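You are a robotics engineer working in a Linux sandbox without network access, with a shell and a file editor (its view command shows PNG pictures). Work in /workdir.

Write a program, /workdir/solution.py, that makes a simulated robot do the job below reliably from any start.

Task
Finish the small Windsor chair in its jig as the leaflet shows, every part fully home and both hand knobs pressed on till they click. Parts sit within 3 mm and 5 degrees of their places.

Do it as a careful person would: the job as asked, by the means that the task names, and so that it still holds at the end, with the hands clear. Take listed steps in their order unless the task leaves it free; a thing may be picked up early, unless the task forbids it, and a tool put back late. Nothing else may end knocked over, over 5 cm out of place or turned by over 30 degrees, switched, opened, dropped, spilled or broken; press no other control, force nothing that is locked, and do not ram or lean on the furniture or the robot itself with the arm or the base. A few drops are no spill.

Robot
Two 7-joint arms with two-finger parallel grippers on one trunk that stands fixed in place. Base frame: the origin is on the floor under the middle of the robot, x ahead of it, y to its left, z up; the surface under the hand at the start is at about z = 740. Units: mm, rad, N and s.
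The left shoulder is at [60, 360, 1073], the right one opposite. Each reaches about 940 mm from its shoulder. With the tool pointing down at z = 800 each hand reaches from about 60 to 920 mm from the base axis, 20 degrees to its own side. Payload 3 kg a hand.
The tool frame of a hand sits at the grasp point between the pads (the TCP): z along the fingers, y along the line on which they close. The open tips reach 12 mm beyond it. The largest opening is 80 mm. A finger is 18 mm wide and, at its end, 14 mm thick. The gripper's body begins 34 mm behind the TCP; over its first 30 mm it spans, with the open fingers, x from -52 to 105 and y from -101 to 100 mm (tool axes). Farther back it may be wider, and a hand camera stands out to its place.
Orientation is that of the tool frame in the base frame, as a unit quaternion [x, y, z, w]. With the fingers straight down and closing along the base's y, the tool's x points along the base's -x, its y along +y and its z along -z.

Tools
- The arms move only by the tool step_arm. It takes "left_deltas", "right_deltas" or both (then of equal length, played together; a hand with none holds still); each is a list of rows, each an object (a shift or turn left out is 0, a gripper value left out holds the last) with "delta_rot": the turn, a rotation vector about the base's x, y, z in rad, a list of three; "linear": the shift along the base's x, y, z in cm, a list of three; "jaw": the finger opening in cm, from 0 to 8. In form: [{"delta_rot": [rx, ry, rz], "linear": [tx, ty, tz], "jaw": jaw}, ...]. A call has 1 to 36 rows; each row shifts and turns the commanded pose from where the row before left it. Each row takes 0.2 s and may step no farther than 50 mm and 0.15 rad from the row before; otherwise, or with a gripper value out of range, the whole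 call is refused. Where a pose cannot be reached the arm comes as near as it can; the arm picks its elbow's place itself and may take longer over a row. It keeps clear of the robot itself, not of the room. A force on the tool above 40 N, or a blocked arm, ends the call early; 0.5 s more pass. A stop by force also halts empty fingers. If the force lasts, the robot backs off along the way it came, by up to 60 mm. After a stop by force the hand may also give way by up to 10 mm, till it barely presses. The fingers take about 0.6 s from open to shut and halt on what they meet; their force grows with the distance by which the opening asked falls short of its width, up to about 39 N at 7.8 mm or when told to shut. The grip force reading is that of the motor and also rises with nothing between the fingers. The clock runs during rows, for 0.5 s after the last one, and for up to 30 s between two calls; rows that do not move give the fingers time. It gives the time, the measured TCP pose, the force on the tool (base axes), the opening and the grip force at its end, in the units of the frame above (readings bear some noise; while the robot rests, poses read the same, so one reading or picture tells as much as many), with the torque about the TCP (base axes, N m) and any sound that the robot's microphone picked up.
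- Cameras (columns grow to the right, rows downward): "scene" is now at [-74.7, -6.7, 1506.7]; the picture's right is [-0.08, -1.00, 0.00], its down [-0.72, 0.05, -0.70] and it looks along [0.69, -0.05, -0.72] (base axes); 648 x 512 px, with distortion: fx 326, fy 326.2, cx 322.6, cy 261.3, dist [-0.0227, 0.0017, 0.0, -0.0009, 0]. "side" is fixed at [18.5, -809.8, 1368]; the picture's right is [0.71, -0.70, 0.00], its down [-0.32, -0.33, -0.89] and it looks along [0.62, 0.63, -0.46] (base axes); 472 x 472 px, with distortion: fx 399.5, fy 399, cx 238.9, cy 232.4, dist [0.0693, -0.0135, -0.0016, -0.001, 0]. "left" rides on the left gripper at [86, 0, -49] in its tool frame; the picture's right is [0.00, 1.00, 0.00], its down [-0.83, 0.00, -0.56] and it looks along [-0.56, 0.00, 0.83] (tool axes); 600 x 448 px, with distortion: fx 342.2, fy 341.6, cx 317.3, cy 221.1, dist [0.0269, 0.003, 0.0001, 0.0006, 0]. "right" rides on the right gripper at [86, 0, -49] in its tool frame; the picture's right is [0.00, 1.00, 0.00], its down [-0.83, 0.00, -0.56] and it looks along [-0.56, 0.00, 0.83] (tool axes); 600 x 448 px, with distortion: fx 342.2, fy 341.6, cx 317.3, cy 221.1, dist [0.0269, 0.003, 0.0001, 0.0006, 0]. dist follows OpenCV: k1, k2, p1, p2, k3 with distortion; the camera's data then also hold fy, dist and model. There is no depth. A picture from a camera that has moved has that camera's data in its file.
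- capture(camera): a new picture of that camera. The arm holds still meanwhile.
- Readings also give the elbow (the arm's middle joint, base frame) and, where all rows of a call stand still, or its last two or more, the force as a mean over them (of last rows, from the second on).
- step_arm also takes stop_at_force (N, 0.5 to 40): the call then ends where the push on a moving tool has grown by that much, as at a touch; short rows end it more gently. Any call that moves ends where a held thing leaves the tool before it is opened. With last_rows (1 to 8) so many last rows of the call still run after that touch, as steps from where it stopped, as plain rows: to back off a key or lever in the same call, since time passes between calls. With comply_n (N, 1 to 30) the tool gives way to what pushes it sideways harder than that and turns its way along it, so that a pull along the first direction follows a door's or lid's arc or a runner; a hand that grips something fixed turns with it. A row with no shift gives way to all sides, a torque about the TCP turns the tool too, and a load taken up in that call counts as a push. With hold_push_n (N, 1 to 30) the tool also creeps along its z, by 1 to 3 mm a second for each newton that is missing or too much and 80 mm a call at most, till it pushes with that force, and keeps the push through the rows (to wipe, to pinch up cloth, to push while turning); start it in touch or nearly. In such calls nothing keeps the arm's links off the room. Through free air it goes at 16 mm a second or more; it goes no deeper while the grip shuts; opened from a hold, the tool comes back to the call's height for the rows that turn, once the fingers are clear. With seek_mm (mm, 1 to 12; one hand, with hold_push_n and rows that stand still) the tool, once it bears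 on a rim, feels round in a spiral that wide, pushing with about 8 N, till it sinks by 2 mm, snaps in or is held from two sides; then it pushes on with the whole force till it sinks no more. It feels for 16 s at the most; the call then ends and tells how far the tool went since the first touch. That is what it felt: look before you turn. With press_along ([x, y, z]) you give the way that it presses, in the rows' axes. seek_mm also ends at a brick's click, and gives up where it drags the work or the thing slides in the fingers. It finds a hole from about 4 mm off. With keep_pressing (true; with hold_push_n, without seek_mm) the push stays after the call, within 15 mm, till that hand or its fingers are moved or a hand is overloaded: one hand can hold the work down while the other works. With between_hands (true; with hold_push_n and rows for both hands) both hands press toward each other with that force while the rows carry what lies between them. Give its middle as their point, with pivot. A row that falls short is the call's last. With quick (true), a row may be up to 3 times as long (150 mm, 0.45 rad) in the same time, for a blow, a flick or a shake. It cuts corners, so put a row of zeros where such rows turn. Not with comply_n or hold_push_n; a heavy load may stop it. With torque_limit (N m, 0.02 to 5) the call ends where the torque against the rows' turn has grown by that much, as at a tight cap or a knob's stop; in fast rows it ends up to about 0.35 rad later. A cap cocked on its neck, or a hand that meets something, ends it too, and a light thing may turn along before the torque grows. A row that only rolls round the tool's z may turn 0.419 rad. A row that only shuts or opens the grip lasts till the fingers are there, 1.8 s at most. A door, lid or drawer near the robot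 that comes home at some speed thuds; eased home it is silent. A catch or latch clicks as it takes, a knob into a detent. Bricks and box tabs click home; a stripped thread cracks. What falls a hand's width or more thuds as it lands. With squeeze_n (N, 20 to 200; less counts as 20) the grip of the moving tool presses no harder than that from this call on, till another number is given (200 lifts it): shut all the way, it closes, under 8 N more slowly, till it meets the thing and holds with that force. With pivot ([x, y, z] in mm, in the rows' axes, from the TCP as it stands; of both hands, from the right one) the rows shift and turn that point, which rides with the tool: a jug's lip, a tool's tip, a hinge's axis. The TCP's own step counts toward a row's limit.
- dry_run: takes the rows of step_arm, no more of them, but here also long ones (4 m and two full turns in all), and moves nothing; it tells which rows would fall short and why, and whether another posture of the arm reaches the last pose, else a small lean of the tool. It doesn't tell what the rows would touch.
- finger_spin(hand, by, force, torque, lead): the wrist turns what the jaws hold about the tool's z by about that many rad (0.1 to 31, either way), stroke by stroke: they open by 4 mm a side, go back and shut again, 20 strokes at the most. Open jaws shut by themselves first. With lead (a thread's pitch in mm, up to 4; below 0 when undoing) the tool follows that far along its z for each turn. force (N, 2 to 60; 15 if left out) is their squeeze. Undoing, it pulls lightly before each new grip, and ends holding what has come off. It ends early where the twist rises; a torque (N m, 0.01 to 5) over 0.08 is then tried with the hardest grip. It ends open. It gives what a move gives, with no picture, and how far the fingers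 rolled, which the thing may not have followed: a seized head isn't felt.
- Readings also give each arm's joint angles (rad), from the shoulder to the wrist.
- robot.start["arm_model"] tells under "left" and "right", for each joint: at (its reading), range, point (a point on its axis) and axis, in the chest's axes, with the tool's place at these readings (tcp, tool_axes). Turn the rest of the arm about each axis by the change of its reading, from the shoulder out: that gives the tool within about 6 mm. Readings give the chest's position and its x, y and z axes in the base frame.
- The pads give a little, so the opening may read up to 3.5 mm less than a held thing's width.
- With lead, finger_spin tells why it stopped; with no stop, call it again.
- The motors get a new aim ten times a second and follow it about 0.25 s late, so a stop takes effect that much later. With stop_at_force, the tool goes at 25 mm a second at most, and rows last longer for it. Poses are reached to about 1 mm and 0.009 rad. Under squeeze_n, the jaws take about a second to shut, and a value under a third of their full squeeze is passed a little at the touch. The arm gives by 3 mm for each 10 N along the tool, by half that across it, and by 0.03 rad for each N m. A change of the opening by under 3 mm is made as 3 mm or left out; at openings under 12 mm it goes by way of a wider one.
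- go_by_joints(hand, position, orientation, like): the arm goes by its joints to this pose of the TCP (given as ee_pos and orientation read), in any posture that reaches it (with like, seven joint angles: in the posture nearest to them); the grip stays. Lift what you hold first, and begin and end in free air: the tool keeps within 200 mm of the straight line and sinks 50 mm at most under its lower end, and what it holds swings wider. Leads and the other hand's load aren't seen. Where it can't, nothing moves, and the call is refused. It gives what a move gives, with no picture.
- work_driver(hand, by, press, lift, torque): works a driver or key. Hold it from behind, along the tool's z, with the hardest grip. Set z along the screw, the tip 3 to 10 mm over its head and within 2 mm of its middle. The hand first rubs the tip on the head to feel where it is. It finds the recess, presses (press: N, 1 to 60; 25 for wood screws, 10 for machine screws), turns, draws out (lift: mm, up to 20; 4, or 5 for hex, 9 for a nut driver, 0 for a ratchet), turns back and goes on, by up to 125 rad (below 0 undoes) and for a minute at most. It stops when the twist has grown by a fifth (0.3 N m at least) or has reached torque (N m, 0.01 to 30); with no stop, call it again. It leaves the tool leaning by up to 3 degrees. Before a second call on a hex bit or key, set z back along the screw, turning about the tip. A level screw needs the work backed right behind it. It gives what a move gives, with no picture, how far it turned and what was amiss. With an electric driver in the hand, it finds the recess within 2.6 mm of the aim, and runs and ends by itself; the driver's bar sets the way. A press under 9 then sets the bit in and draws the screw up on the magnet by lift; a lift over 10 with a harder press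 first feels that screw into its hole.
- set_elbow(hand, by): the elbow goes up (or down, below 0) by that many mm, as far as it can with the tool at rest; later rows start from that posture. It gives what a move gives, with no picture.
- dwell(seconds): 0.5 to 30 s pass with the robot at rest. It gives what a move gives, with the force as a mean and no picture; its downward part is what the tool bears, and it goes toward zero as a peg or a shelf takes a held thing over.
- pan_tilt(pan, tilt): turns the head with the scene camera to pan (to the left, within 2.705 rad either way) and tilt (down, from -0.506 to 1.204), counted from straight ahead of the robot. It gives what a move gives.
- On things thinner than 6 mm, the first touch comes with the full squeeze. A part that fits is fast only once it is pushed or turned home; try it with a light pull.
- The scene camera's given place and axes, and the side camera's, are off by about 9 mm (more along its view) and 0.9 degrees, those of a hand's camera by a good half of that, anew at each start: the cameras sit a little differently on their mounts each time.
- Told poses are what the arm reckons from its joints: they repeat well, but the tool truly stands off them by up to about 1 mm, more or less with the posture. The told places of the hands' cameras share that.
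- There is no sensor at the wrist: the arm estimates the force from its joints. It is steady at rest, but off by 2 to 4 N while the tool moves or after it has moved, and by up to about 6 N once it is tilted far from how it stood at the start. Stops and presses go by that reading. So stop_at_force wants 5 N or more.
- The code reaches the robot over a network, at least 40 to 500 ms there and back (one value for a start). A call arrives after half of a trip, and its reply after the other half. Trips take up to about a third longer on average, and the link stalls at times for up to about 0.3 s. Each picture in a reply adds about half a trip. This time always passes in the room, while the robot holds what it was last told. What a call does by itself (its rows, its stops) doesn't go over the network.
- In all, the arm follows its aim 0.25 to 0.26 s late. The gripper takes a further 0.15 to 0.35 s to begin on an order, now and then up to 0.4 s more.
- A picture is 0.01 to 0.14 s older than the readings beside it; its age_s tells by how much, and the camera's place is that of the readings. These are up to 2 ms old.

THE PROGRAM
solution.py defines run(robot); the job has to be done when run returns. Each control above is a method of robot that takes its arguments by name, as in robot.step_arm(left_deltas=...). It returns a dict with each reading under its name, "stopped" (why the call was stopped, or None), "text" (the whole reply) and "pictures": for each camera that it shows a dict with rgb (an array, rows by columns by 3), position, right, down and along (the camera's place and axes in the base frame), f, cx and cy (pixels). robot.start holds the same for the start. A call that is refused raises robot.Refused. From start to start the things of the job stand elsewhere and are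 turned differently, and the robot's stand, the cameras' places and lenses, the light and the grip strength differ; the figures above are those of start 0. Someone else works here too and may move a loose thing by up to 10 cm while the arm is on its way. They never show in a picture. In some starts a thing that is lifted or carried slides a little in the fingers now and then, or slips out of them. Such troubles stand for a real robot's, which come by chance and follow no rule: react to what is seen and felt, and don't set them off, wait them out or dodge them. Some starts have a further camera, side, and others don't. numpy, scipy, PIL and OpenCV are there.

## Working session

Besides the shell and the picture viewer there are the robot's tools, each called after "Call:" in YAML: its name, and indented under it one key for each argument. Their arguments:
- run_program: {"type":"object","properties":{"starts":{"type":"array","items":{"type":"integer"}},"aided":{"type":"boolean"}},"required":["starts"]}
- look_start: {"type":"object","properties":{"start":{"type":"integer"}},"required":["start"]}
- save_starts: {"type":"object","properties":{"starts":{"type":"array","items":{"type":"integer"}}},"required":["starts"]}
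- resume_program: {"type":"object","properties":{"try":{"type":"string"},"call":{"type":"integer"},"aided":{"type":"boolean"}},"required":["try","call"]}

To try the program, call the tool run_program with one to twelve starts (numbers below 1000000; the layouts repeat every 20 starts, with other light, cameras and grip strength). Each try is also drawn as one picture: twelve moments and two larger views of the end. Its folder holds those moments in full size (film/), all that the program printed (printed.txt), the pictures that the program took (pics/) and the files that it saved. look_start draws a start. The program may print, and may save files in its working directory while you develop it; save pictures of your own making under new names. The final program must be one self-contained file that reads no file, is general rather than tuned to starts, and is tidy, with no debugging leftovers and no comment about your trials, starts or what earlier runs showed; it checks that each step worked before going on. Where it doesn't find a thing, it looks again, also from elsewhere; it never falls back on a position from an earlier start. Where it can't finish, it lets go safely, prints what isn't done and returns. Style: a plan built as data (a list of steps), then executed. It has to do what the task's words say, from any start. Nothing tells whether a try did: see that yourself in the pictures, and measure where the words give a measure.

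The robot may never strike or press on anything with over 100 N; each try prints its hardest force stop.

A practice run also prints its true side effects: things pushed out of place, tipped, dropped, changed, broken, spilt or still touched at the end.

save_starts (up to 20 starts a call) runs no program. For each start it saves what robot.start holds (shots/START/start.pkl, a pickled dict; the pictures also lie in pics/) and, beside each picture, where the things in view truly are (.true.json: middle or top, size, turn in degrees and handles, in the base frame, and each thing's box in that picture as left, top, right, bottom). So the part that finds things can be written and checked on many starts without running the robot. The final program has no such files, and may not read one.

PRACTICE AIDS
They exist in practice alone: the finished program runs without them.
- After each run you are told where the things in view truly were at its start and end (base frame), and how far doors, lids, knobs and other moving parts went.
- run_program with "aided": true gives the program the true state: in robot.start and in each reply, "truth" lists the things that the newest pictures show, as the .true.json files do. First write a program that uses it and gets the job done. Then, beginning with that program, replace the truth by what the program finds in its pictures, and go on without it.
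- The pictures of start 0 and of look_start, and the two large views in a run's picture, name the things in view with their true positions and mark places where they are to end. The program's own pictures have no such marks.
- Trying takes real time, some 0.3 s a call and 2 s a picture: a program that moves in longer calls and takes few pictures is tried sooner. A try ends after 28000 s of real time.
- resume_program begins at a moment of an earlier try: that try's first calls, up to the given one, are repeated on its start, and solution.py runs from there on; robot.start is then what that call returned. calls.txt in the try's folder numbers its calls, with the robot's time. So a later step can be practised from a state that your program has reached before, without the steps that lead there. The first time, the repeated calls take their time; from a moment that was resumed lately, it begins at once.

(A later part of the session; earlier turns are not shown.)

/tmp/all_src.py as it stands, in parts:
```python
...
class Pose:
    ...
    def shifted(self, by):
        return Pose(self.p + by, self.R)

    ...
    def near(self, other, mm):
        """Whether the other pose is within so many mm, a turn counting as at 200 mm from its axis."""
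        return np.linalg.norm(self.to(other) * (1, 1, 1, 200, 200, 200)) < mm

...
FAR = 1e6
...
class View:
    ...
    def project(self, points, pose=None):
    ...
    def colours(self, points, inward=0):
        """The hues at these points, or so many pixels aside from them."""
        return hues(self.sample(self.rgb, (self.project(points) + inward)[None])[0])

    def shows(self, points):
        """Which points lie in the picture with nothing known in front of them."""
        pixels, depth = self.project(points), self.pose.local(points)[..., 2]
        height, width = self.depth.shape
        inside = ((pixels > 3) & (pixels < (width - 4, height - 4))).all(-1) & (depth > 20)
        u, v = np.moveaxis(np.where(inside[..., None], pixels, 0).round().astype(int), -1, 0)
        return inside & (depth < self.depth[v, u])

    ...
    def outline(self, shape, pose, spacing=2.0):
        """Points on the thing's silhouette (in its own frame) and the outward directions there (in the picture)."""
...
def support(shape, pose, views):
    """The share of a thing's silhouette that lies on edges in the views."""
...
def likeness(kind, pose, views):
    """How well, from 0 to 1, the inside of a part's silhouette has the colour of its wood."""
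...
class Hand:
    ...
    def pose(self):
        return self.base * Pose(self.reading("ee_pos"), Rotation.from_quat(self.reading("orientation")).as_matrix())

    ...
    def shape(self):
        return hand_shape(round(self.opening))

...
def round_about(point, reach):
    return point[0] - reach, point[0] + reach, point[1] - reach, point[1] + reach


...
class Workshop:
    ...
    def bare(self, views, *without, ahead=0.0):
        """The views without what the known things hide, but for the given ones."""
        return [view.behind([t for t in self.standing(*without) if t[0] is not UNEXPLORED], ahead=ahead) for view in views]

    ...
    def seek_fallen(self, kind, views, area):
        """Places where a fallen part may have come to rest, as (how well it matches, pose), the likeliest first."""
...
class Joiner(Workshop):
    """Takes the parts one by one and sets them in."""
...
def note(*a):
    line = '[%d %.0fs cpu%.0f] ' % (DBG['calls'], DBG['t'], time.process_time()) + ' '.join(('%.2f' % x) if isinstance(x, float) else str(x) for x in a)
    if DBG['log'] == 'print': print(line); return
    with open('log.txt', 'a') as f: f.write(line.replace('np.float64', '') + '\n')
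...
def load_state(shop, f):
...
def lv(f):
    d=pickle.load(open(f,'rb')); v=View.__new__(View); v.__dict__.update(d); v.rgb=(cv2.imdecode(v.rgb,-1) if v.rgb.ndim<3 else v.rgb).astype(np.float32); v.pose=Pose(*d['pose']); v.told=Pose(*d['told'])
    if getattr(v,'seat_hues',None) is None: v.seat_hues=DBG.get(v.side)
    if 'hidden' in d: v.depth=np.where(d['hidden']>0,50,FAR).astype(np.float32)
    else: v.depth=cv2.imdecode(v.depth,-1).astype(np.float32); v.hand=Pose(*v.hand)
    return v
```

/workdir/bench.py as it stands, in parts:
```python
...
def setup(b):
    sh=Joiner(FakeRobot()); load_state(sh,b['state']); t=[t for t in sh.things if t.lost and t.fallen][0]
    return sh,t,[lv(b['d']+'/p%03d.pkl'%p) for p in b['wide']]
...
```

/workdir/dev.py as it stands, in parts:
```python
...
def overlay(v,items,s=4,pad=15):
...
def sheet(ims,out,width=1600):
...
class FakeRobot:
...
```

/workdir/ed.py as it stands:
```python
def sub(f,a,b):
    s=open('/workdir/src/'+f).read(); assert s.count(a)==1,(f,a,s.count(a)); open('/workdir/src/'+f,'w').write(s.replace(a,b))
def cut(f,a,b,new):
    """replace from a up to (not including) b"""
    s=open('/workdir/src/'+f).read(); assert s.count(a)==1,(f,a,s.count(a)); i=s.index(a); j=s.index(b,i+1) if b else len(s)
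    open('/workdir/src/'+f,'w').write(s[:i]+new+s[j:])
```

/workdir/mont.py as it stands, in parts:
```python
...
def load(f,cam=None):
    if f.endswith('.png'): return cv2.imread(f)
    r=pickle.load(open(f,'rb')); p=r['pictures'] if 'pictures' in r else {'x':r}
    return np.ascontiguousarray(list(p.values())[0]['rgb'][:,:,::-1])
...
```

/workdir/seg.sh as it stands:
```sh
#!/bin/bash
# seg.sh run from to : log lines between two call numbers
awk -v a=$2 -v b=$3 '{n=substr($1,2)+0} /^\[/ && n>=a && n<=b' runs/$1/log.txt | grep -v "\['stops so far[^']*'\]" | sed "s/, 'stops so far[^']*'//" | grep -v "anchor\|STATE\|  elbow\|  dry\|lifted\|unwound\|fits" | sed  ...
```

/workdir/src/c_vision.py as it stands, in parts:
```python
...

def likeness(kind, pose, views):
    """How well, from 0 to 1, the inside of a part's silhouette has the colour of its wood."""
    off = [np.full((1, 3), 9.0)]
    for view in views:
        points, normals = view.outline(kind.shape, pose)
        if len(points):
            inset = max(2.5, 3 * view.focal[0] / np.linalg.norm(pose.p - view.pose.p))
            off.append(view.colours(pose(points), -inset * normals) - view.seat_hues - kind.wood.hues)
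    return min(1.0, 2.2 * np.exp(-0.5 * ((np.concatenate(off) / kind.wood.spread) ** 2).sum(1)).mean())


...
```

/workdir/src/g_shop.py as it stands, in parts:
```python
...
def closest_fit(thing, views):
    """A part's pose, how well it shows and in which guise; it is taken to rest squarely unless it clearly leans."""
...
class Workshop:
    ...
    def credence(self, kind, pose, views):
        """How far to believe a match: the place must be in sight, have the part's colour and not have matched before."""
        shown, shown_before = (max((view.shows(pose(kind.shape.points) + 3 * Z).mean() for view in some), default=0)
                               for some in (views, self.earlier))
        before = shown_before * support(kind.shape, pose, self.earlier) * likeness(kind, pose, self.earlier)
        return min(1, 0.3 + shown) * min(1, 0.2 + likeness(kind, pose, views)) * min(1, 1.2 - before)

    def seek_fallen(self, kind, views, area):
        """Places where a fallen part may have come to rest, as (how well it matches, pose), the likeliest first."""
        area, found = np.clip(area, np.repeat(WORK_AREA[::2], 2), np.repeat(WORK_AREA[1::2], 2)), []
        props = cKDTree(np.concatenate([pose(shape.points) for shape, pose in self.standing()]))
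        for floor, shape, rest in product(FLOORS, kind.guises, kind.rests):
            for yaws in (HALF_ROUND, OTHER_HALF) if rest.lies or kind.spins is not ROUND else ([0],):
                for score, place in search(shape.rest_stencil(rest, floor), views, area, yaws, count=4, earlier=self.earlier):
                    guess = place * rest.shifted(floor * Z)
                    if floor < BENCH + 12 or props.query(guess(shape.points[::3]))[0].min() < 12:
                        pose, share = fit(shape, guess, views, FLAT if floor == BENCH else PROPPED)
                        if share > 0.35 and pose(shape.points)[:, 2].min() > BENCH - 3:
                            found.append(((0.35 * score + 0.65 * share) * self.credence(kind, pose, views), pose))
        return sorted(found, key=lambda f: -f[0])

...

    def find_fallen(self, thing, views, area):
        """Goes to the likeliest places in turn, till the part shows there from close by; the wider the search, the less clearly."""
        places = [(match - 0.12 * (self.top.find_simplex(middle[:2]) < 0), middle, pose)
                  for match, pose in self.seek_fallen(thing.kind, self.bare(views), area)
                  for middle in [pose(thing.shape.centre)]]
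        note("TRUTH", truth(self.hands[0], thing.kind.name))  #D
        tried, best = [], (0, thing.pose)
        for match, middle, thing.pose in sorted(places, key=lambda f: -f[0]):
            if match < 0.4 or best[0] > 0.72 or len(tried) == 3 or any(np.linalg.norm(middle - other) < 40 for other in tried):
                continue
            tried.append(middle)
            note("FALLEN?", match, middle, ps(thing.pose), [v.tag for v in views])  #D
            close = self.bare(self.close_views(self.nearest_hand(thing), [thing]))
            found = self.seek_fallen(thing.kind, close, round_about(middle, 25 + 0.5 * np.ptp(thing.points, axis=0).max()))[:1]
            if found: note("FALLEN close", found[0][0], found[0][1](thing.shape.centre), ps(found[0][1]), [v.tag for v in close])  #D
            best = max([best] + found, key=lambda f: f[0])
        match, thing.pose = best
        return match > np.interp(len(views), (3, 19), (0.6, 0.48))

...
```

```bash
cd /workdir && ./seg.sh 032_start278 150 330 200 | grep -v "inspect\|seek" | head -70
```

```text
[153 200s] in slot? 0.92 [-173.7 180.7 -129.7] yaw 170.9 lean [-3.7 -0.3] [ 0. 60. 5.] ['p150', 'p153']
[163 215s] == wedge 2 of 4 right cost 1.80 tilt 0 [ 0. 0. 29.] az -10 0 
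[169 225s] before grip 0.91 [0.16 0.35 0.08] p169
[173 232s] gripped right [-159.46 258.21 -100.53] F [ 0.2 -0.4 2.7] open 13.30
[189 253s] in hand 0.99 [41.8 35.1 13.9] yaw 0.8 lean [0.2 0.5] moved [-0.2 -0.54 -0.01 -0.6 -0.01 0.44] [1.0, 1.0, 0.94]
[195 265s] lowered -0.26 [-1.3 -2. 5.4]
[196 267s] pushed 15 {} -0.36 [-4.6 -4.4 15.4] 13.30
[200 270s] set 0.92 [ 41.8 35.7 -11.9] yaw 0.0 lean [-0. -0.] off [-0.17 -0.27 0.11] [0.9, 1.0]
[200 270s] == wedge 3 of 4 right cost 1.98 tilt 0 [ 0. 0. 29.] az -10 0 
[207 277s] before grip 0.88 [ 0.12 -0.58 0.01] p207
[211 284s] gripped right [-165.72 218.52 -101.35] F [-0.9 -1.6 0.5] open 13.30
[217 291s] in hand 1.00 [-41.5 -52.7 14. ] yaw -0.2 lean [0.4 0.1] moved [ 0.4 -0.37 0.43 -0.01 0.2 0.11] [1.0, 1.0, 1.0]
[221 301s] ! right step_arm [-42.37 -51.4 16.12] F [ 1.2 -1.7 2.5] open 13.30 ["stopped in row 25 (right hand): FORCE"]
[221 301s] lowered -0.10 [ 1.2 -1.7 2.5]
[222 303s] pushed 15 {} -0.30 [-0.1 -2.3 13.5] 13.30
[226 306s] set 1.00 [-41.5 -51.4 -12. ] yaw 0.0 lean [0. 0.] off [0.49 0.57 0. ] [1.0, 1.0, 1.0]
[226 306s] == wedge 4 of 4 right cost 1.22 tilt 0 [ 0. 0. 29.] az -9 0 
[233 312s] before grip 0.91 [-0.26 -0.89 0.03] p233
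[237 319s] gripped right [-175.07 180.63 -100.36] F [ 0.6 -1.4 -0.6] open 13.30
[240 325s] DROPPED wedge [-42.6 51.69 59.25]
[241 326s] dropped over its place
[245 329s] set 0.29 [-42.6 51.7 -7.4] yaw 0.0 lean [0. 0.] off [-0.56 -0.34 4.58] [0.3, 0.21, 0.36]
[245 329s] RETRY wedge 4 of 4 the wedge isn't in its place
[258 349s] TRUTH [([41.7, -35.6, 1.9], -90.0, 0), ([41.6, 36.4, 1.9], -90.0, 0), ([-42.3, -51.7, 2.9], -89.0, 0)]
[258 349s] FALLEN? 0.51 [ -32.23 -8.59 -116.09] [ -33.2 5.9 -116.9] yaw -87.7 lean [ 3.8 -57.1] ['p252', 'p255', 'p258']
[272 373s] FALLEN close 0.54 [ -32.56 -11.95 -120.51] [ -34.8 -26.2 -121.6] yaw 91.6 lean [ 8.7 56.5] ['p266', 'p269', 'p272']
[304 413s] TRUTH [([41.7, -35.6, 1.9], -90.0, 0), ([41.6, 36.4, 1.9], -90.0, 0), ([-42.3, -51.7, 2.9], -89.0, 0)]
[304 413s] FALLEN? 0.83 [-54.15 61.92 0.98] [-48.4 48.6 0. ] yaw 102.6 lean [-22.8 52.4] ['p252', 'p255', 'p258', 'p277', 'p280', 'p283', 'p286', 'p293', 'p296', 'p299', 'p302']
[313 444s] FALLEN close 0.55 [-54.03 71.96 0.75] [-51.1 57.8 -0. ] yaw 109.9 lean [-11.7 56. ] ['p307', 'p310', 'p313']
[313 444s] FALLEN? 0.54 [ 120.44 20.39 -123.98] [ 121. 5.9 -124.8] yaw 92.0 lean [-2.2 57.2] ['p252', 'p255', 'p258', 'p277', 'p280', 'p283', 'p286', 'p293', 'p296', 'p299', 'p302']
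[324 463s] FALLEN close 0.60 [ 125.39 59.99 -118.98] [ 126.1 45.5 -118.9] yaw -177.2 lean [-2.8 57.2] ['p317', 'p320', 'p324']
[324 463s] FALLEN? 0.46 [ -35.13 -1.67 -112.86] [ -33.4 12.7 -113.8] yaw -97.2 lean [ -6.9 -56.7] ['p252', 'p255', 'p258', 'p277', 'p280', 'p283', 'p286', 'p293', 'p296', 'p299', 'p302']
```

```bash
cd /workdir && ./seg.sh 032_start273 560 760 200 | grep -v "seek" | head -70
```

```text
[561 911s] before grip 0.87 [ 0.53 -0.34 0.03] p561
[565 919s] before grip 0.97 [ 0.24 0.27 -0.23] p565
[566 921s] gripped right [ 39.87 249.66 -51.51] F [-0.7 -1. 2.7] open 10.60
[571 926s] in hand 0.97 [56.8 77.5 25.9] yaw -40.0 lean [ 0.1 -0.1] moved [-0.28 -0.16 0.14 0.06 0.02 -0. ] [0.96, 1.0, 0.98]
[576 938s] lowered 0.09 [ 0.99 -2.5 3.5 ]
[577 940s] pushed 15 {} -0.02 [ 0.29 -3.41 14.4 ] 10.60
[581 943s] set 0.94 [ 55.8 77.9 -18. ] yaw -40.0 lean [-0. 0.1] off [-0.18 -0.51 0.04] [0.92, 0.99, 0.96]
[585 952s] == short spindle 3 of 4 left cost 1.38 tilt 20 [ 0. 0. 62.] az -115 -20 
[593 961s] before grip 0.89 [-0.3 -0.72 -0.52] p593
[597 971s] gripped left [ 22.08 259.94 -66.84] F [ 1.2 1.5 -0.8] open 10.60
[600 978s] ! left step_arm [ 21.91 -54.12 153.12] F [ 0. 2.1 -0.4] open 0.00 ['stopped in row 22 (left hand): the held thing left the tool; the commanded pose is now the measured one']
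[600 978s] RETRY short spindle 3 of 4 the short spindle slipped out of the fingers
[608 988s] in slot? 0.08 [ 53.3 192.9 -129. ] yaw -10.0 lean [-0. -0.] [ 55. -90. 6.] ['p605', 'p608']
[621 1004s] TRUTH [([56.0, -78.8, 25.3], 30.0, 0), ([56.0, 78.2, 25.3], -94.0, 0), ([31.0, -50.8, 6.3], 60.0, 91), ([11.0, 217.1, -85.7], -104.0, 0)]
[621 1004s] FALLEN? 0.70 [ 30.59 -51.12 3.81] [ -6.8 -30.4 4.5] yaw -151.4 lean [ 50.1 -27.7] ['p615', 'p618', 'p621']
[632 1024s] FALLEN close 0.51 [ 76.35 -57.42 38.19] [ 75.6 -57.7 -4.6] yaw 10.7 lean [0.8 0.4] ['p625', 'p628', 'p632']
[662 1064s] TRUTH [([56.0, -78.8, 25.3], 30.0, 0), ([56.0, 78.2, 25.3], -94.0, 0), ([31.0, -50.8, 6.3], 60.0, 91), ([11.0, 217.1, -85.7], -104.0, 0)]
[662 1064s] FALLEN? 0.57 [ 30.6 -51.11 3.61] [ -6.8 -30.5 6.5] yaw 164.5 lean [ 50.1 -27.6] ['p615', 'p618', 'p621', 'p637', 'p640', 'p643', 'p646', 'p651', 'p654', 'p657', 'p660']
[672 1098s] FALLEN close 0.51 [ 31.06 -51.47 5.07] [ -6.4 -30.9 7.5] yaw 144.1 lean [ 50.2 -27.5] ['p665', 'p668', 'p672']
[672 1098s] FALLEN? 0.42 [90.4 21.21 38.55] [90.3 21.1 -4.2] yaw -10.5 lean [0. 0.1] ['p615', 'p618', 'p621', 'p637', 'p640', 'p643', 'p646', 'p651', 'p654', 'p657', 'p660']
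[684 1118s] FALLEN close 0.49 [ 74.88 -46.06 5.25] [76. -3.3 6.3] yaw 102.1 lean [ -1.5 -57.3] ['p677', 'p681', 'p684']
[714 1161s] TRUTH [([56.0, -78.8, 25.3], 30.0, 0), ([56.0, 78.2, 25.3], -94.0, 0), ([31.0, -50.8, 6.3], 60.0, 91), ([11.0, 217.1, -85.7], -104.0, 0)]
[714 1161s] FALLEN? 0.57 [ 30.46 -51.31 4.38] [ -6.8 -30.4 6. ] yaw 138.6 lean [ 49.9 -28.1] ['p615', 'p618', 'p621', 'p637', 'p640', 'p643', 'p646', 'p651', 'p654', 'p657', 'p660', 'p689', 'p692', 'p
[723 1201s] FALLEN close 0.66 [ 30.86 -51.19 5.02] [ -6.6 -30.7 7.3] yaw 163.7 lean [ 50.2 -27.4] ['p717', 'p720', 'p723']
[723 1201s] FALLEN? 0.43 [ 124.66 8.49 -129.07] [ 126.3 -34.2 -128.4] yaw -87.8 lean [-2.2 57.3] ['p615', 'p618', 'p621', 'p637', 'p640', 'p643', 'p646', 'p651', 'p654', 'p657', 'p660', 'p689', 'p692'
[736 1225s] FALLEN close 0.67 [ 123.68 39.96 -114.97] [ 125.3 -2.7 -114. ] yaw -86.8 lean [-2.2 57.2] ['p728', 'p733', 'p736']
[736 1225s] FALLEN? 0.41 [76.19 4.31 45.72] [76.8 5.2 3. ] yaw -1.0 lean [-0.9 -1.2] ['p615', 'p618', 'p621', 'p637', 'p640', 'p643', 'p646', 'p651', 'p654', 'p657', 'p660', 'p689', 'p692', 'p695', 'p
[748 1246s] FALLEN close 0.61 [ 31.49 -51.32 6.04] [ -6. -30.7 6.8] yaw 140.8 lean [ 50.2 -27.6] ['p740', 'p744', 'p748']
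[758 1261s] inspect short spindle 0.71 [ 126.2 0.9 -125.9] yaw -83.7 lean [-1.9 57.3] [ 0.85 3.67 -11.9 ] ['p752', 'p755', 'p758']
[758 1261s] == short spindle 3 of 4 left cost 0.48 tilt 10 [ 0. 0. 62.] az -54 -20 
```

```bash
cd /workdir && cat crop.py | head -30; cat > t.py <<'E'
from crop import *
ims=[]
for d,tags,c in [('032_start273',['p625','p628','p632'],(31,-51,5)),('032_start273',['p728','p733','p736'],(124,40,-115)),('032_start278',['p307','p310','p313'],(-54,65,2))]:
    for t in tags:
        v=lv(f'runs/{d}/{t}.pkl'); u=v.project(np.array(c,float)).round().astype(int)
        im=np.pad(v.rgb,((200,200),(200,200),(0,0)))[u[1]+110:u[1]+290,u[0]+90:u[0]+310]
        ims.append(cv2.resize(im.astype(np.uint8)[::-1,::-1,::-1],None,fx=2,fy=2,interpolation=cv2.INTER_CUBIC))
sheet(ims,'v/a.png',1400)
E
python t.py
```

```text
from dev import *
def crop(d,t,at,r=70,s=2.4):
    v=lv(f'runs/{d}/{t}.pkl'); u=v.project(np.array(at,float)); im=cv2.getRectSubPix(v.rgb,(2*r,2*r),tuple(map(float,u)))
    im=cv2.resize(im.clip(0,255).astype(np.uint8)[::-1,::-1,::-1],None,fx=s,fy=s,interpolation=cv2.INTER_CUBIC); cv2.putText(im,d[-3:]+t,(2,14),0,.5,(0,255,255)); return im
```

View /workdir/v/a.png

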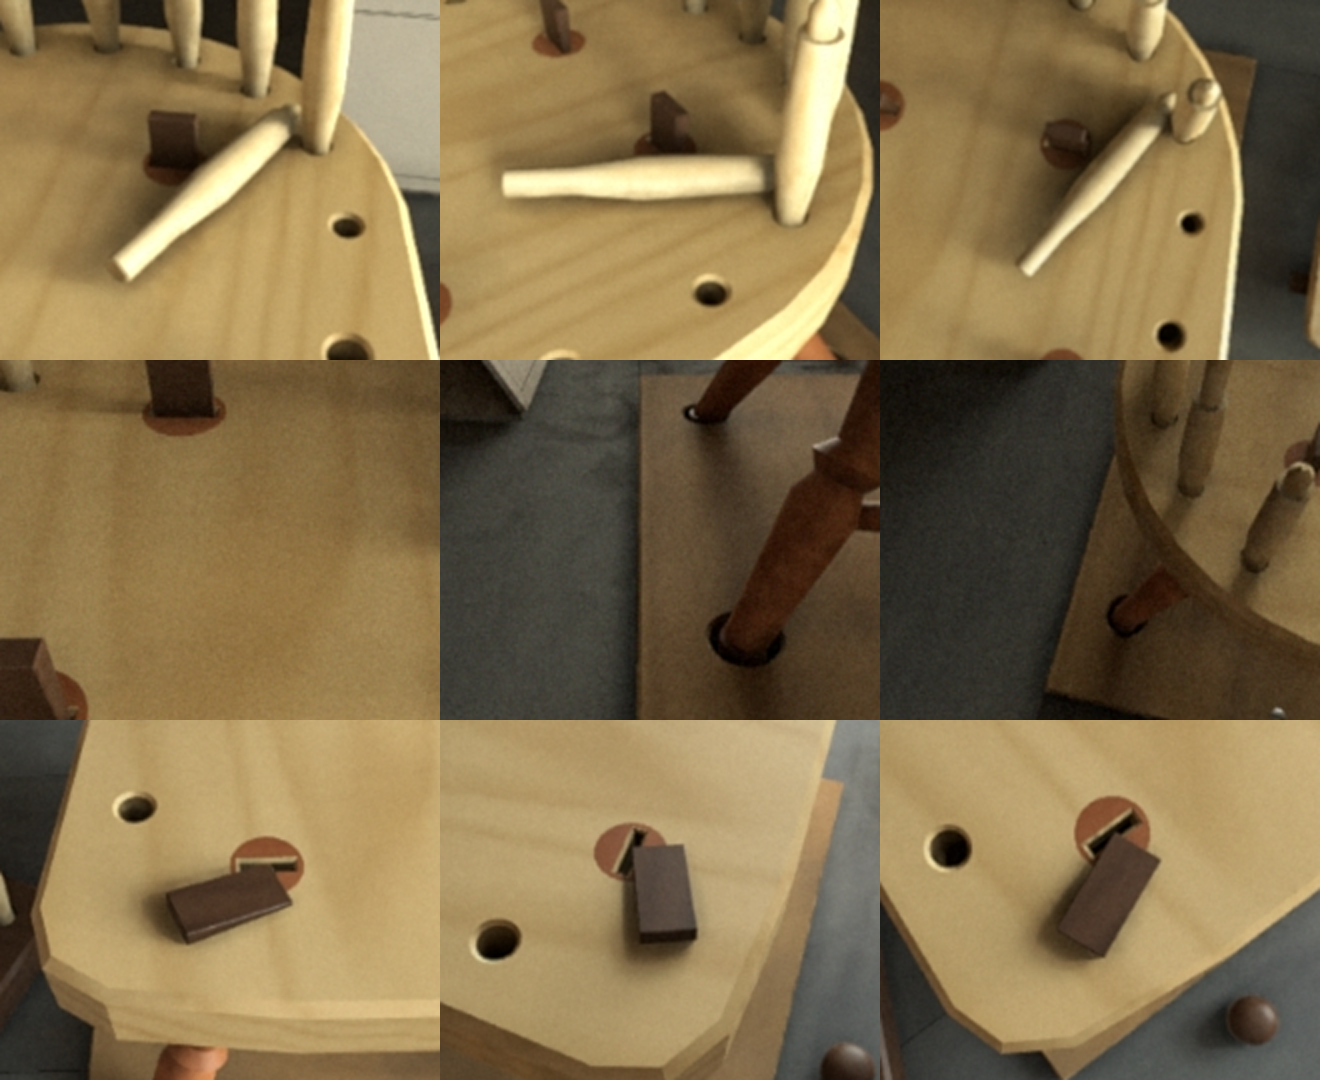

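```bash
cd /workdir && cat bench.py; cat mkbench.py; ls runs/032_start278/state* runs/032_start273/state* | tr '\n' ' '
```

```text
from crop import *
from multiprocessing import Pool
B=pickle.load(open('bench.pkl','rb'))
def setup(b):
    sh=Joiner(FakeRobot()); load_state(sh,b['state']); t=[t for t in sh.things if t.lost and t.fallen][0]
    return sh,t,[lv(b['d']+'/p%03d.pkl'%p) for p in b['wide']]
def one(k):
    b=B[k]; sh,t,views=setup(b); T=np.array(b['truth'][0]) if b['truth'] else None; t0=time.process_time()
    far=lambda p: np.linalg.norm(p(t.shape.centre)-T) if T is not None else 99
    F=sh.seek_fallen(t.kind,sh.bare(views),round_about(t.points.mean(0) if t.kind.side else t.pose.p,180))
    good=[f for f in F if far(f[1])<14]; bad=[f for f in F if far(f[1])>40]
    s='%d %s %s t%s '%(k,b['d'][-3:],b['kind'][:5],b['truth'][2] if b['truth'] else '?')
    s+=('T%.2f l%.0f'%(good[0][0],good[0][1].lean) if good else 'MISSED' if b['truth'] else '')+(' F%.2f'%bad[0][0] if bad else '')
    s+=(' !!' if b['truth'] and (not good or bad and bad[0][0]>good[0][0]) else '')+' close'
    for at,ps_ in b['close'][:4]:
        G=sh.seek_fallen(t.kind,sh.bare([lv(b['d']+'/p%03d.pkl'%p) for p in ps_]),round_about(at,25 if t.kind.side else 110))
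        s+=' %s%.2f'%('?' if T is None else 'T' if far(G[0][1])<14 else 'F',G[0][0])+('/l%.0f'%G[0][1].lean if T is None else '') if G else ' -'
    return s.replace('0.','.')
if __name__=='__main__':
    ks=[int(a) for a in sys.argv[1:]] or range(len(B))
    with Pool(2) as p: print('; '.join(p.map(one,ks,1)))
from dev import *
out=[]
for f in sorted(glob.glob('runs/0*/log.txt')):
    d=os.path.dirname(f); L=open(f).read().split('\n')
    if not any('TRUTH [' in l for l in L): continue
    last=None
    for i,l in enumerate(L):
        if 'RETRY' in l: last=(int(l[1:].split()[0]),l)
        if 'TRUTH' in l and last:
            call=int(l[1:].split()[0]); sf=f'{d}/state{last[0]:03d}.pkl'; msg=last[1]; last=None
            if not os.path.exists(sf) or not re.search('slipped|in its place|gripped',msg): continue
            sh=Joiner(FakeRobot()); sh.want_earlier=False
            try: load_state(sh,sf)
            except Exception as e: continue
            lost=[t for t in sh.things if t.lost and t.fallen]
            if len(lost)!=1: continue
            t=lost[0]; T=eval(l.split('TRUTH ')[1])
            known=[x.pose(x.shape.centre) for x in sh.things if x.kind is t.kind and x is not t]
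            T=[x for x in T if min([np.linalg.norm(k-x[0]) for k in known]+[99])>9]
            pics=sorted(int(re.findall(r'p(\d+)\.pkl',g)[0]) for g in glob.glob(d+'/p[0-9]*.pkl'))
            wide=[p for p in pics if p<=call][-3:]
            close=[]
            for m in L[i+1:]:
                if 'RETRY' in m or '==' in m: break
                if 'FALLEN?' in m: at=np.array(re.search(r'\[([^\]]*)\]',m[m.index('FALLEN?'):]).group(1).split(),float)
                if 'FALLEN close' in m: close.append((at,[int(x) for x in re.findall(r"'p(\d+)'",m)]))
            out.append(dict(d=d,state=sf,kind=t.kind.name,truth=T[0] if len(T)==1 else None,wide=wide,close=close))
pickle.dump(out,open('bench.pkl','wb'))
import collections; print(len(out),collections.Counter((o['kind'],o['truth'] is None) for o in out))
runs/032_start273/state086.pkl runs/032_start273/state121.pkl runs/032_start273/state147.pkl runs/032_start273/state173.pkl runs/032_start273/state188.pkl runs/032_start273/state229.pkl runs/032_start273/state263.pkl runs/032_start273/state292.pkl runs/032_start273/state309.pkl runs/032_start273/state419.pkl runs/032_start273/state445.pkl runs/032_start273/state468.pkl runs/032_start273/state497.pkl runs/032_start273/state513.pkl runs/032_start273/state581.pkl runs/032_start273/state600.pkl runs/032_start273/state783.pkl runs/032_start273/state803.pkl runs/032_start273/state847.pkl runs/032_start273/state872.pkl runs/032_start273/state901.pkl runs/032_start273/state973.pkl runs/032_start278/state090.pkl runs/032_start278/state1001.pkl runs/032_start278/state1062.pkl runs/032_start278/state1087.pkl runs/032_start278/state1150.pkl runs/032_start278/state1195.pkl runs/032_start278/state1220.pkl runs/032_start278/state1288.pkl runs/032_start278/state129.pkl runs/032_start278/state143.pkl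 runs/032_start278/state200.pkl runs/032_start278/state226.pkl runs/032_start278/state245.pkl runs/032_start278/state359.pkl runs/032_start278/state402.pkl runs/032_start278/state429.pkl runs/032_start278/state446.pkl runs/032_start278/state491.pkl runs/032_start278/state572.pkl runs/032_start278/state598.pkl runs/032_start278/state623.pkl runs/032_start278/state653.pkl runs/032_start278/state678.pkl runs/032_start278/state783.pkl runs/032_start278/state812.pkl runs/032_start278/state838.pkl runs/032_start278/state867.pkl runs/032_start278/state881.pkl runs/032_start278/state977.pkl 
```

```bash
cd /workdir && cat > t.py <<'E'
from crop import *
ims=[]
for d,st_,tags,c in [('032_start273',600,['p625','p628','p632'],(31,-51,5)),('032_start273',600,['p728','p733','p736'],(124,20,-115)),('032_start278',245,['p307','p310','p313'],(-54,62,2)),('032_start278',245,['p317','p320','p324'],(120,20,-120))]:
    sh=Joiner(FakeRobot()); load_state(sh,f'runs/{d}/state{st_}.pkl'); t=[t for t in sh.things if t.lost][0]; k=t.kind
    V=sh.bare([lv(f'runs/{d}/{x}.pkl') for x in tags]); F=sh.seek_fallen(k,V,round_about(c,25+0.5*k.shape.length))
    seen=[]
    for m,p in F:
        mid=p(k.shape.centre)
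        if any(np.linalg.norm(mid-s)<6 for s in seen): continue
        seen.append(mid)
        shown,sb=(max((v.shows(p(k.shape.points)+3*Z).mean() for v in some),default=0) for some in (V,sh.earlier))
        print(d[-3:],'%.2f'%m,mid.round(),'lean %.0f'%p.lean,'sup %.2f'%support(k.shape,p,V),'shown %.2f like %.2f before %.2f %.2f %.2f'%(shown,likeness(k,p,V),sb,support(k.shape,p,sh.earlier),likeness(k,p,sh.earlier)))
        if len(seen)==1: ims+=[overlay(v,[(k.shape,p)],2) for v in V]
        if len(seen)>2: break
    print(V[0].seat_hues, [ (v.colours(np.array([c],float))-v.seat_hues).round(2) for v in V])
sheet(ims,'v/a.png',1400)
E
python t.py
```

```text
273 0.54 [ 25. -48.   6.] lean 89 sup 0.50 shown 0.99 like 0.77 before 1.00 0.20 1.00
273 0.51 [ 19. -45.   6.] lean 91 sup 0.44 shown 1.00 like 0.79 before 1.00 0.20 1.00
273 0.50 [ 31. -52.   5.] lean 93 sup 0.63 shown 0.98 like 0.58 before 1.00 0.23 1.00
[4.94 0.16 0.45] [array([[ 0.51, -0.15, -0.16]]), array([[ 0.49, -0.12, -0.16]]), array([[ 0.04, -0.04, -0.09]])]
273 0.67 [ 124.   59. -115.] lean 91 sup 0.49 shown 1.00 like 0.78 before 0.90 0.38 0.34
273 0.66 [ 123.   40. -113.] lean 89 sup 0.48 shown 1.00 like 0.90 before 0.83 0.37 0.37
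273 0.65 [ 125.   40. -124.] lean 92 sup 0.58 shown 0.80 like 0.83 before 0.59 0.22 0.61
[4.8  0.19 0.47] [array([[-0.15,  0.04,  0.06]]), array([[-0.43,  0.02, -0.1 ]]), array([[-0.8 ,  0.08,  0.02]])]
278 0.52 [-57.  68.   3.] lean 88 sup 0.53 shown 1.00 like 1.00 before 1.00 0.18 0.12
278 0.52 [-54.  77.  -0.] lean 87 sup 0.41 shown 1.00 like 0.81 before 1.00 0.17 0.08
278 0.37 [-52.  63.   5.] lean 89 sup 0.37 shown 1.00 like 0.84 before 1.00 0.20 0.12
[5.   0.15 0.39] [array([[-0.88,  0.17, -0.07]]), array([[-0.67,  0.04, -0.22]]), array([[-0.88,  0.11, -0.1 ]])]
278 0.64 [ 127.   36. -128.] lean 90 sup 0.97 shown 0.65 like 0.79 before 0.45 0.00 0.70
278 0.61 [ 122.   36. -124.] lean 87 sup 0.86 shown 1.00 like 0.80 before 0.55 0.12 0.70
278 0.60 [ 122.   20. -125.] lean 87 sup 0.94 shown 1.00 like 0.70 before 0.50 0.07 0.82
[5.   0.15 0.39] [array([[ 0.15, -0.02, -0.03]]), array([[-0.5 ,  0.06,  0.  ]]), array([[ 0.08, -0.01, -0.04]])]
```

View /workdir/v/a.png

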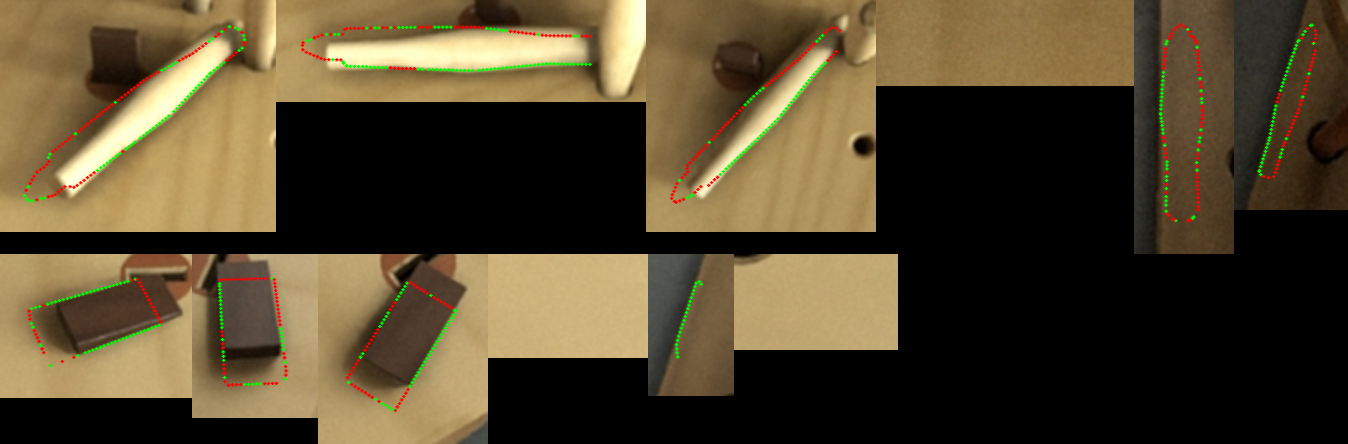

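```bash
cd /workdir && cp -r src src_032 && cp bench.pkl bench_old.pkl && sed -i "s/'runs\/0\*\/log.txt'/'runs\/0*\/log.txt'/" mkbench.py && python mkbench.py && cat > t.py <<'E'
from ed import *
sub('c_vision','''            off.append(view.colours(pose(points), -inset * normals) - view.seat_hues - kind.wood.hues)
''','''            seen = view.colours(pose(points), -inset * normals) - view.seat_hues
            off.append(seen + np.maximum(seen[:, :1], 0) * (0, 0.2, 0.2) - kind.wood.hues)
''')
sub('c_vision','''    """How well, from 0 to 1, the inside of a part's silhouette has the colour of its wood."""''','''    """How well, from 0 to 1, the inside of a part's silhouette has the colour of its wood, which pales in bright light."""''')
sub('c_vision','''def likeness(kind''','''def exposure(shape, pose, views):
    """How much of a thing's silhouette the views show between them, in whole silhouettes."""
    total = 0
    for view in views:
        free = copy.copy(view)
        free.depth = np.full_like(view.depth, FAR)
        total += len(view.outline(shape, pose)[0]) / max(len(free.outline(shape, pose)[0]), 15)
    return total


def likeness(kind''')
E
cat ed.py
```

```text
152 Counter({('hand knob', True): 28, ('crest rail', False): 27, ('arm rail', False): 26, ('wedge', False): 16, ('arm post', False): 16, ('long spindle', False): 15, ('short spindle', False): 15, ('wedge', True): 6, ('hand knob', False): 1, ('arm rail', True): 1, ('long spindle', True): 1})
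def sub(f,a,b):
    s=open('/workdir/src/'+f).read(); assert s.count(a)==1,(f,a,s.count(a)); open('/workdir/src/'+f,'w').write(s.replace(a,b))
def cut(f,a,b,new):
    """replace from a up to (not including) b"""
    s=open('/workdir/src/'+f).read(); assert s.count(a)==1,(f,a,s.count(a)); i=s.index(a); j=s.index(b,i+1) if b else len(s)
    open('/workdir/src/'+f,'w').write(s[:i]+new+s[j:])
```

```bash
cd /workdir && cat > t2.py <<'E'
from ed import *
exec(open('t.py').read().replace("'c_vision'","'c_vision.py'"))
cut('g_shop.py','''        shown, shown_before = (max(''','''    def seek_fallen''','''        shown, shown_before = (exposure(kind.shape, pose, some) for some in (views, self.earlier))
        before = min(1, shown_before) * support(kind.shape, pose, self.earlier) * likeness(kind, pose, self.earlier)
        return min(1, 0.1 + 0.7 * shown) * min(1, 0.2 + likeness(kind, pose, views)) * min(1, 1.2 - before)

''')
sub('g_shop.py','''    def find_fallen(self, thing, views, area):''','''    def make_out(self, thing, views):
        """How clearly a fallen part shows in close views of where it seems to be, and its pose there."""
        area = round_about(thing.pose(thing.shape.centre), 25 + 0.5 * np.ptp(thing.points, axis=0).max())
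        guesses = [thing.pose]
        for _, pose in self.seek_fallen(thing.kind, views, area)[:8]:
            guesses += [pose] * (len(guesses) < 4 and not any(pose.near(other, 15) for other in guesses))
        return max(((share * self.credence(thing.kind, pose, views), pose) for guess in guesses
                    for pose, share, _ in [closest_fit(replace(thing, pose=guess), views)]), key=lambda f: f[0])

    def find_fallen(self, thing, views, area):''')
E
python t2.py && cat > bench2.py <<'E'
from crop import *
from multiprocessing import Pool
from bench import B,setup
import dev
dev.note.__globals__['note']=lambda *a:None
def one(k):
    b=B[k]; sh,t,views=setup(b); T=np.array(b['truth'][0]) if b['truth'] else None; t0=time.process_time()
    far=lambda p: np.linalg.norm(p(t.shape.centre)-T) if T is not None else 99
    s='%d %s %s '%(k,b['d'][-3:],b['kind'][:5])
    for at,ps_ in b['close'][:3]:
        t.pose=t.kind.rests[0]; t.pose=t.pose.shifted(at-t.pose(t.shape.centre))
        m,p=sh.make_out(t,sh.bare([lv(b['d']+'/p%03d.pkl'%p) for p in ps_]))
        s+=' %s%.2f'%('?' if T is None else 'T' if far(p)<6 else 'N' if far(p)<25 else 'F' if np.linalg.norm(at-T)>60 else 'M',m)+('/l%.0f'%p.lean if T is None else '')
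    return s.replace('0.','.')+' %.0fs'%(time.process_time()-t0)
if __name__=='__main__':
    ks=[int(a) for a in sys.argv[1:]] or [k for k in range(len(B)) if B[k]['close']]
    with Pool(2) as p:
        for r in p.imap(one,ks,1): print(r,end='; ',flush=True)
E
python - <<'E'
import pickle
B=pickle.load(open('/workdir/bench.pkl','rb'))
print([(k,b['d'][-3:],b['kind'][:5]) for k,b in enumerate(B) if '032' in b['d'] and b['kind'][:5] not in('arm r','crest','hand ')], sum(len(b['close'][:3]) for b in B))
E
```

```text
[(106, '271', 'wedge'), (110, '272', 'long '), (111, '272', 'arm p'), (115, '273', 'long '), (116, '273', 'short'), (117, '273', 'short'), (119, '274', 'long '), (120, '274', 'short'), (121, '274', 'short'), (122, '274', 'arm p'), (126, '275', 'wedge'), (127, '275', 'short'), (128, '275', 'arm p'), (132, '276', 'wedge'), (133, '276', 'wedge'), (134, '276', 'long '), (135, '276', 'short'), (138, '277', 'wedge'), (139, '277', 'arm p'), (140, '277', 'arm p'), (145, '278', 'wedge'), (146, '278', 'long '), (147, '278', 'short'), (148, '278', 'arm p')] 214
```

```bash
cd /workdir && time OMP_NUM_THREADS=1 timeout 570 python bench2.py 117 145 106 110 111 115 116 119 120 121 122 126 127 128 132 133 134 135 138 139 140 146 147 148 2>&1 | tail -20
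```

```text
117 273 short  T.65 T.66 F.45 24s; 145 278 wedge  ?.36/l90 ?.82/l87 ?.14/l90 20s; 106 271 wedge  F.58 F.45 F.39 22s; 110 272 long   M.36 M.33 20s; 111 272 arm p  T.89 12s; 115 273 long   T.96 12s; 116 273 short  T.95 8s; 119 274 long   T.95 13s; 120 274 short  T.96 8s; 121 274 short  T.94 9s; 122 274 arm p  T.77 9s; 126 275 wedge  T.84 8s; 127 275 short  T.91 8s; 128 275 arm p  T.72 F.43 16s; 132 276 wedge  T.88 T.93 T.64 15s; 133 276 wedge  N.55 T.68 N.57 14s; 134 276 long   T.81 10s; 135 276 short  T.97 7s; 138 277 wedge  T.90 7s; 139 277 arm p  F.24 T.86 14s; 140 277 arm p  T.85 8s; 146 278 long   F.33 F.33 14s; 147 278 short  T.96 7s; 148 278 arm p  T.98 8s; 
real	2m36.782s
user	5m3.213s
sys	0m0.535s
```

```bash
cd /workdir && (OMP_NUM_THREADS=1 python bench2.py $(python -c "
import pickle
B=pickle.load(open('/workdir/bench.pkl','rb'))
print(*[k for k,b in enumerate(B) if b['close'] and not ('032' in b['d'] and b['kind'][:5] not in('arm r','crest','hand '))])") > /tmp/b2.txt 2>&1 &) ; ./seg.sh 032_start271 199 330 190 | grep -v "inspect\|seek" | head -30; ./seg.sh 032_start276 109 420 190 | grep -v "inspect\|seek" | head -60
```

```text
[199 237s] ! left step_arm [-40.87 51.63 58.85] F [1.3 0.6 0.7] open 0.00 ['heard: thud']
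[199 237s] DROPPED wedge [-40.87 51.63 58.85]
[200 238s] dropped over its place
[204 240s] set 0.30 [-43.2 51.3 -11. ] yaw 0.0 lean [-0. 0.] off [-1.17 -0.7 0.97] [0.24, 0.34, 0.37]
[204 240s] RETRY wedge 4 of 4 the wedge isn't in its place
[216 255s] TRUTH [([42.2, 35.9, 2.1], -90.0, 0), ([-68.2, 359.1, -132.7], 161.0, 87), ([-42.0, -52.0, 3.1], -90.0, 1)]
[216 255s] FALLEN? 0.45 [ -99.31 -97.3 -117.37] [ -99.3 -111.8 -118.2] yaw 84.0 lean [ 0.1 57.2] ['p210', 'p213', 'p216']
[228 274s] FALLEN close 0.34 [ -96.83 -103.92 -124.9 ] [ -96.8 -89.4 -124.9] yaw -20.1 lean [ -0. -57.3] ['p221', 'p224', 'p228']
[228 274s] FALLEN? 0.41 [ 10.76 22.07 -116.17] [ 11.5 7.6 -117. ] yaw 86.3 lean [-2.7 57.1] ['p210', 'p213', 'p216']
[242 297s] FALLEN close 0.49 [ 19.29 21.53 -110.56] [ 20.1 36. -110.3] yaw -3.2 lean [ -3.3 -57.2] ['p234', 'p239', 'p242']
[242 297s] FALLEN? 0.41 [ 87.19 201.66 3.69] [ 76.2 211.1 3.9] yaw 49.3 lean [ 43.4 -37.4] ['p210', 'p213', 'p216']
[251 309s] FALLEN close 0.56 [ 62.9 163.47 -116.82] [ 77.4 162.7 -117.4] yaw 171.4 lean [-57.2 3. ] ['p245', 'p248', 'p251']
[283 345s] TRUTH [([42.2, 35.9, 2.1], -90.0, 0), ([-68.2, 359.1, -132.7], 161.0, 87), ([-42.0, -52.0, 3.1], -90.0, 1)]
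[283 345s] FALLEN? 0.73 [ -68.28 359.17 -132.6 ] [ -73. 345.5 -133. ] yaw 76.1 lean [18.8 54.1] ['p210', 'p213', 'p216', 'p258', 'p261', 'p264', 'p267', 'p272', 'p275', 'p278', 'p281']
[292 374s] FALLEN close 0.86 [ -68.48 358.88 -133.28] [ -73.2 345.2 -134.1] yaw 70.9 lean [18.7 54.1] ['p286', 'p289', 'p292']
[301 388s] == wedge 4 of 4 left cost 9.09 tilt 42 [-12.76 0. 26.72] az 71 0 
[308 410s] before grip 0.91 [ 0.45 -0.48 -0.57] p308
[312 414s] before grip 0.90 [ 0.06 -0.34 -1.05] p312
[313 416s] gripped left [ -63.47 370.04 -119.43] F [ 1.8 -0.1 -0.2] open 13.00
[319 424s] in hand 0.74 [-41. 52. 13.3] yaw -0.4 lean [-0.6 0.3] moved [ 1.68 -0.86 -0.51 -0.22 -0.71 -0.33] [0.62, 1.0, 0.88]
[325 436s] lowered -0.03 [-0.29 2.5 6. ]
[326 437s] pushed 15 {} -0.24 [-0.99 3. 13.7 ] 12.50
[330 440s] set 0.93 [-42.8 51.2 -12. ] yaw -0.0 lean [-0.1 0. ] off [-0.81 -0.83 0.02] [0.93, 0.96, 0.91]
[109 120s] DROPPED wedge [ 43.04 -36.18 59.9 ]
[110 120s] dropped over its place
[114 123s] set 0.32 [ 40.3 -36.5 -13.2] yaw -0.0 lean [-0. 0.] off [-1.68 -0.49 -1.18] [0.39, 0.38, 0.13]
[114 123s] RETRY wedge 1 of 4 the wedge isn't in its place
[125 136s] TRUTH [([14.9, 15.3, 2.7], -92.0, 87)]
[125 136s] FALLEN? 0.86 [15.86 15.3 0.51] [ 1.4 15.6 -0.3] yaw -2.3 lean [57.2 -1. ] ['p119', 'p122', 'p125']
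[138 156s] FALLEN close 0.39 [23.07 22.38 2.95] [22.8 7.9 3. ] yaw -6.1 lean [ 1.1 57.3] ['p131', 'p135', 'p138']
[169 190s] TRUTH [([-154.7, 373.1, -115.2], -90.0, 0), ([-154.6, 333.1, -115.2], -90.0, 0), ([-154.6, 293.1, -115.2], -90.0, 0)]
[169 190s] FALLEN? 0.81 [15.53 14.86 1.08] [ 1.1 15.4 0.4] yaw -30.8 lean [57.2 -2.1] ['p119', 'p122', 'p125', 'p144', 'p147', 'p150', 'p153', 'p158', 'p161', 'p164', 'p167']
[180 219s] FALLEN close 0.40 [23.01 16.06 2.04] [23.5 30.5 1.6] yaw -113.6 lean [ -2. -57.2] ['p173', 'p177', 'p180']
[215 261s] TRUTH [([-154.7, 373.1, -115.2], -90.0, 0), ([-154.6, 333.1, -115.2], -90.0, 0), ([-154.6, 293.1, -115.2], -90.0, 0)]
[215 261s] FALLEN? 0.67 [23.9 21.84 0.46] [24.9 36.3 -0.6] yaw -75.8 lean [ -3.9 -57. ] ['p119', 'p122', 'p125', 'p144', 'p147', 'p150', 'p153', 'p158', 'p161', 'p164', 'p167', 'p186', 'p189
[225 296s] FALLEN close 0.29 [23.19 13.3 2.39] [23.8 -1.2 1.8] yaw 115.9 lean [-2.4 57.2] ['p218', 'p222', 'p225']
[225 296s] FALLEN? 0.54 [ 20.13 17.63 -120.7 ] [ 20.4 32.1 -120.8] yaw -1.0 lean [ -1. -57.3] ['p119', 'p122', 'p125', 'p144', 'p147', 'p150', 'p153', 'p158', 'p161', 'p164', 'p167', 'p186',
[234 309s] FALLEN close 0.55 [22.97 22.91 1.56] [23.9 37.4 0.8] yaw -75.7 lean [ -3.8 -57.1] ['p228', 'p231', 'p234']
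[234 309s] FALLEN? 0.51 [ 38.59 -211.79 -128. ] [ 43.5 -198.1 -128. ] yaw -19.7 lean [-19.3 -54. ] ['p119', 'p122', 'p125', 'p144', 'p147', 'p150', 'p153', 'p158', 'p161', 'p164', 'p167', 'p
[247 330s] FALLEN close 0.49 [ 25.57 -242.69 -133.28] [ 29.6 -228.8 -134.1] yaw -106.0 lean [-15.8 -55. ] ['p239', 'p243', 'p247']
[263 386s] == wedge 1 of 4 right cost 13.87 tilt 75 [-12.17 0. 15.19] az 86 -30 RELAY [-144.6 41.1 -134.1] yaw 150.0 lean [-49.5 28.6]
[272 400s] before grip 0.54 [-0.4 -3.82 -0.39] p272
[279 406s] before grip 0.47 [-0.26 -3.27 -0.28] p279
[280 408s] gripped right [25.46 22.24 18.77] F [ 2.1 -1.5 6.9] open 0.00
[282 410s] RETRY wedge 1 of 4 the wedge wasn't gripped
[293 423s] TRUTH [([11.9, 15.3, 2.7], -92.0, 87)]
[293 423s] FALLEN? 0.68 [20.08 21.92 0.89] [20.9 36.4 0.5] yaw -60.5 lean [ -3.4 -57.2] ['p287', 'p290', 'p293']
[302 437s] FALLEN close 0.29 [23.07 18.99 -1.04] [23.6 4.5 -1.9] yaw 94.2 lean [-2.1 57.2] ['p296', 'p299', 'p302']
[332 470s] TRUTH [([-154.7, 373.1, -115.2], -90.0, 0), ([-154.6, 333.1, -115.2], -90.0, 0), ([-154.6, 293.1, -115.2], -90.0, 0)]
[332 470s] FALLEN? 0.71 [20.1 21.89 0.75] [20.9 36.4 0.3] yaw -51.4 lean [ -3.1 -57.2] ['p287', 'p290', 'p293', 'p307', 'p310', 'p313', 'p316', 'p321', 'p324', 'p327', 'p330']
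[342 504s] FALLEN close 0.36 [22.44 12.6 0.56] [22.2 -1.9 -0.4] yaw 85.3 lean [ 1. 57.2] ['p335', 'p339', 'p342']
[379 546s] TRUTH [([-154.7, 373.1, -115.2], -90.0, 0), ([-154.6, 333.1, -115.2], -90.0, 0), ([-154.6, 293.1, -115.2], -90.0, 0)]
[379 546s] FALLEN? 0.62 [20. 21.92 0.84] [20.6 36.4 0.5] yaw -39.2 lean [ -2.5 -57.2] ['p287', 'p290', 'p293', 'p307', 'p310', 'p313', 'p316', 'p321', 'p324', 'p327', 'p330', 'p349', 'p352',
[388 581s] FALLEN close 0.32 [22.75 12.42 0.21] [22.7 -2.1 -0.4] yaw 84.8 lean [ 0.2 57.2] ['p382', 'p385', 'p388']
[388 581s] FALLEN? 0.55 [ 19.94 9.17 -119.31] [ 20.7 -5.3 -119.1] yaw -176.9 lean [-3.1 57.2] ['p287', 'p290', 'p293', 'p307', 'p310', 'p313', 'p316', 'p321', 'p324', 'p327', 'p330', 'p349',
[401 599s] FALLEN close 0.50 [19.81 22.77 1.84] [20.8 37.2 1.2] yaw -71.1 lean [ -3.8 -57.1] ['p391', 'p398', 'p401']
[414 647s] == wedge 1 of 4 right cost 14.19 tilt 87 [-10.56 0. 15.1 ] az 116 -30 RELAY [-151.1 59.5 -134.1] yaw 120.0 lean [-28.6 49.5]
```

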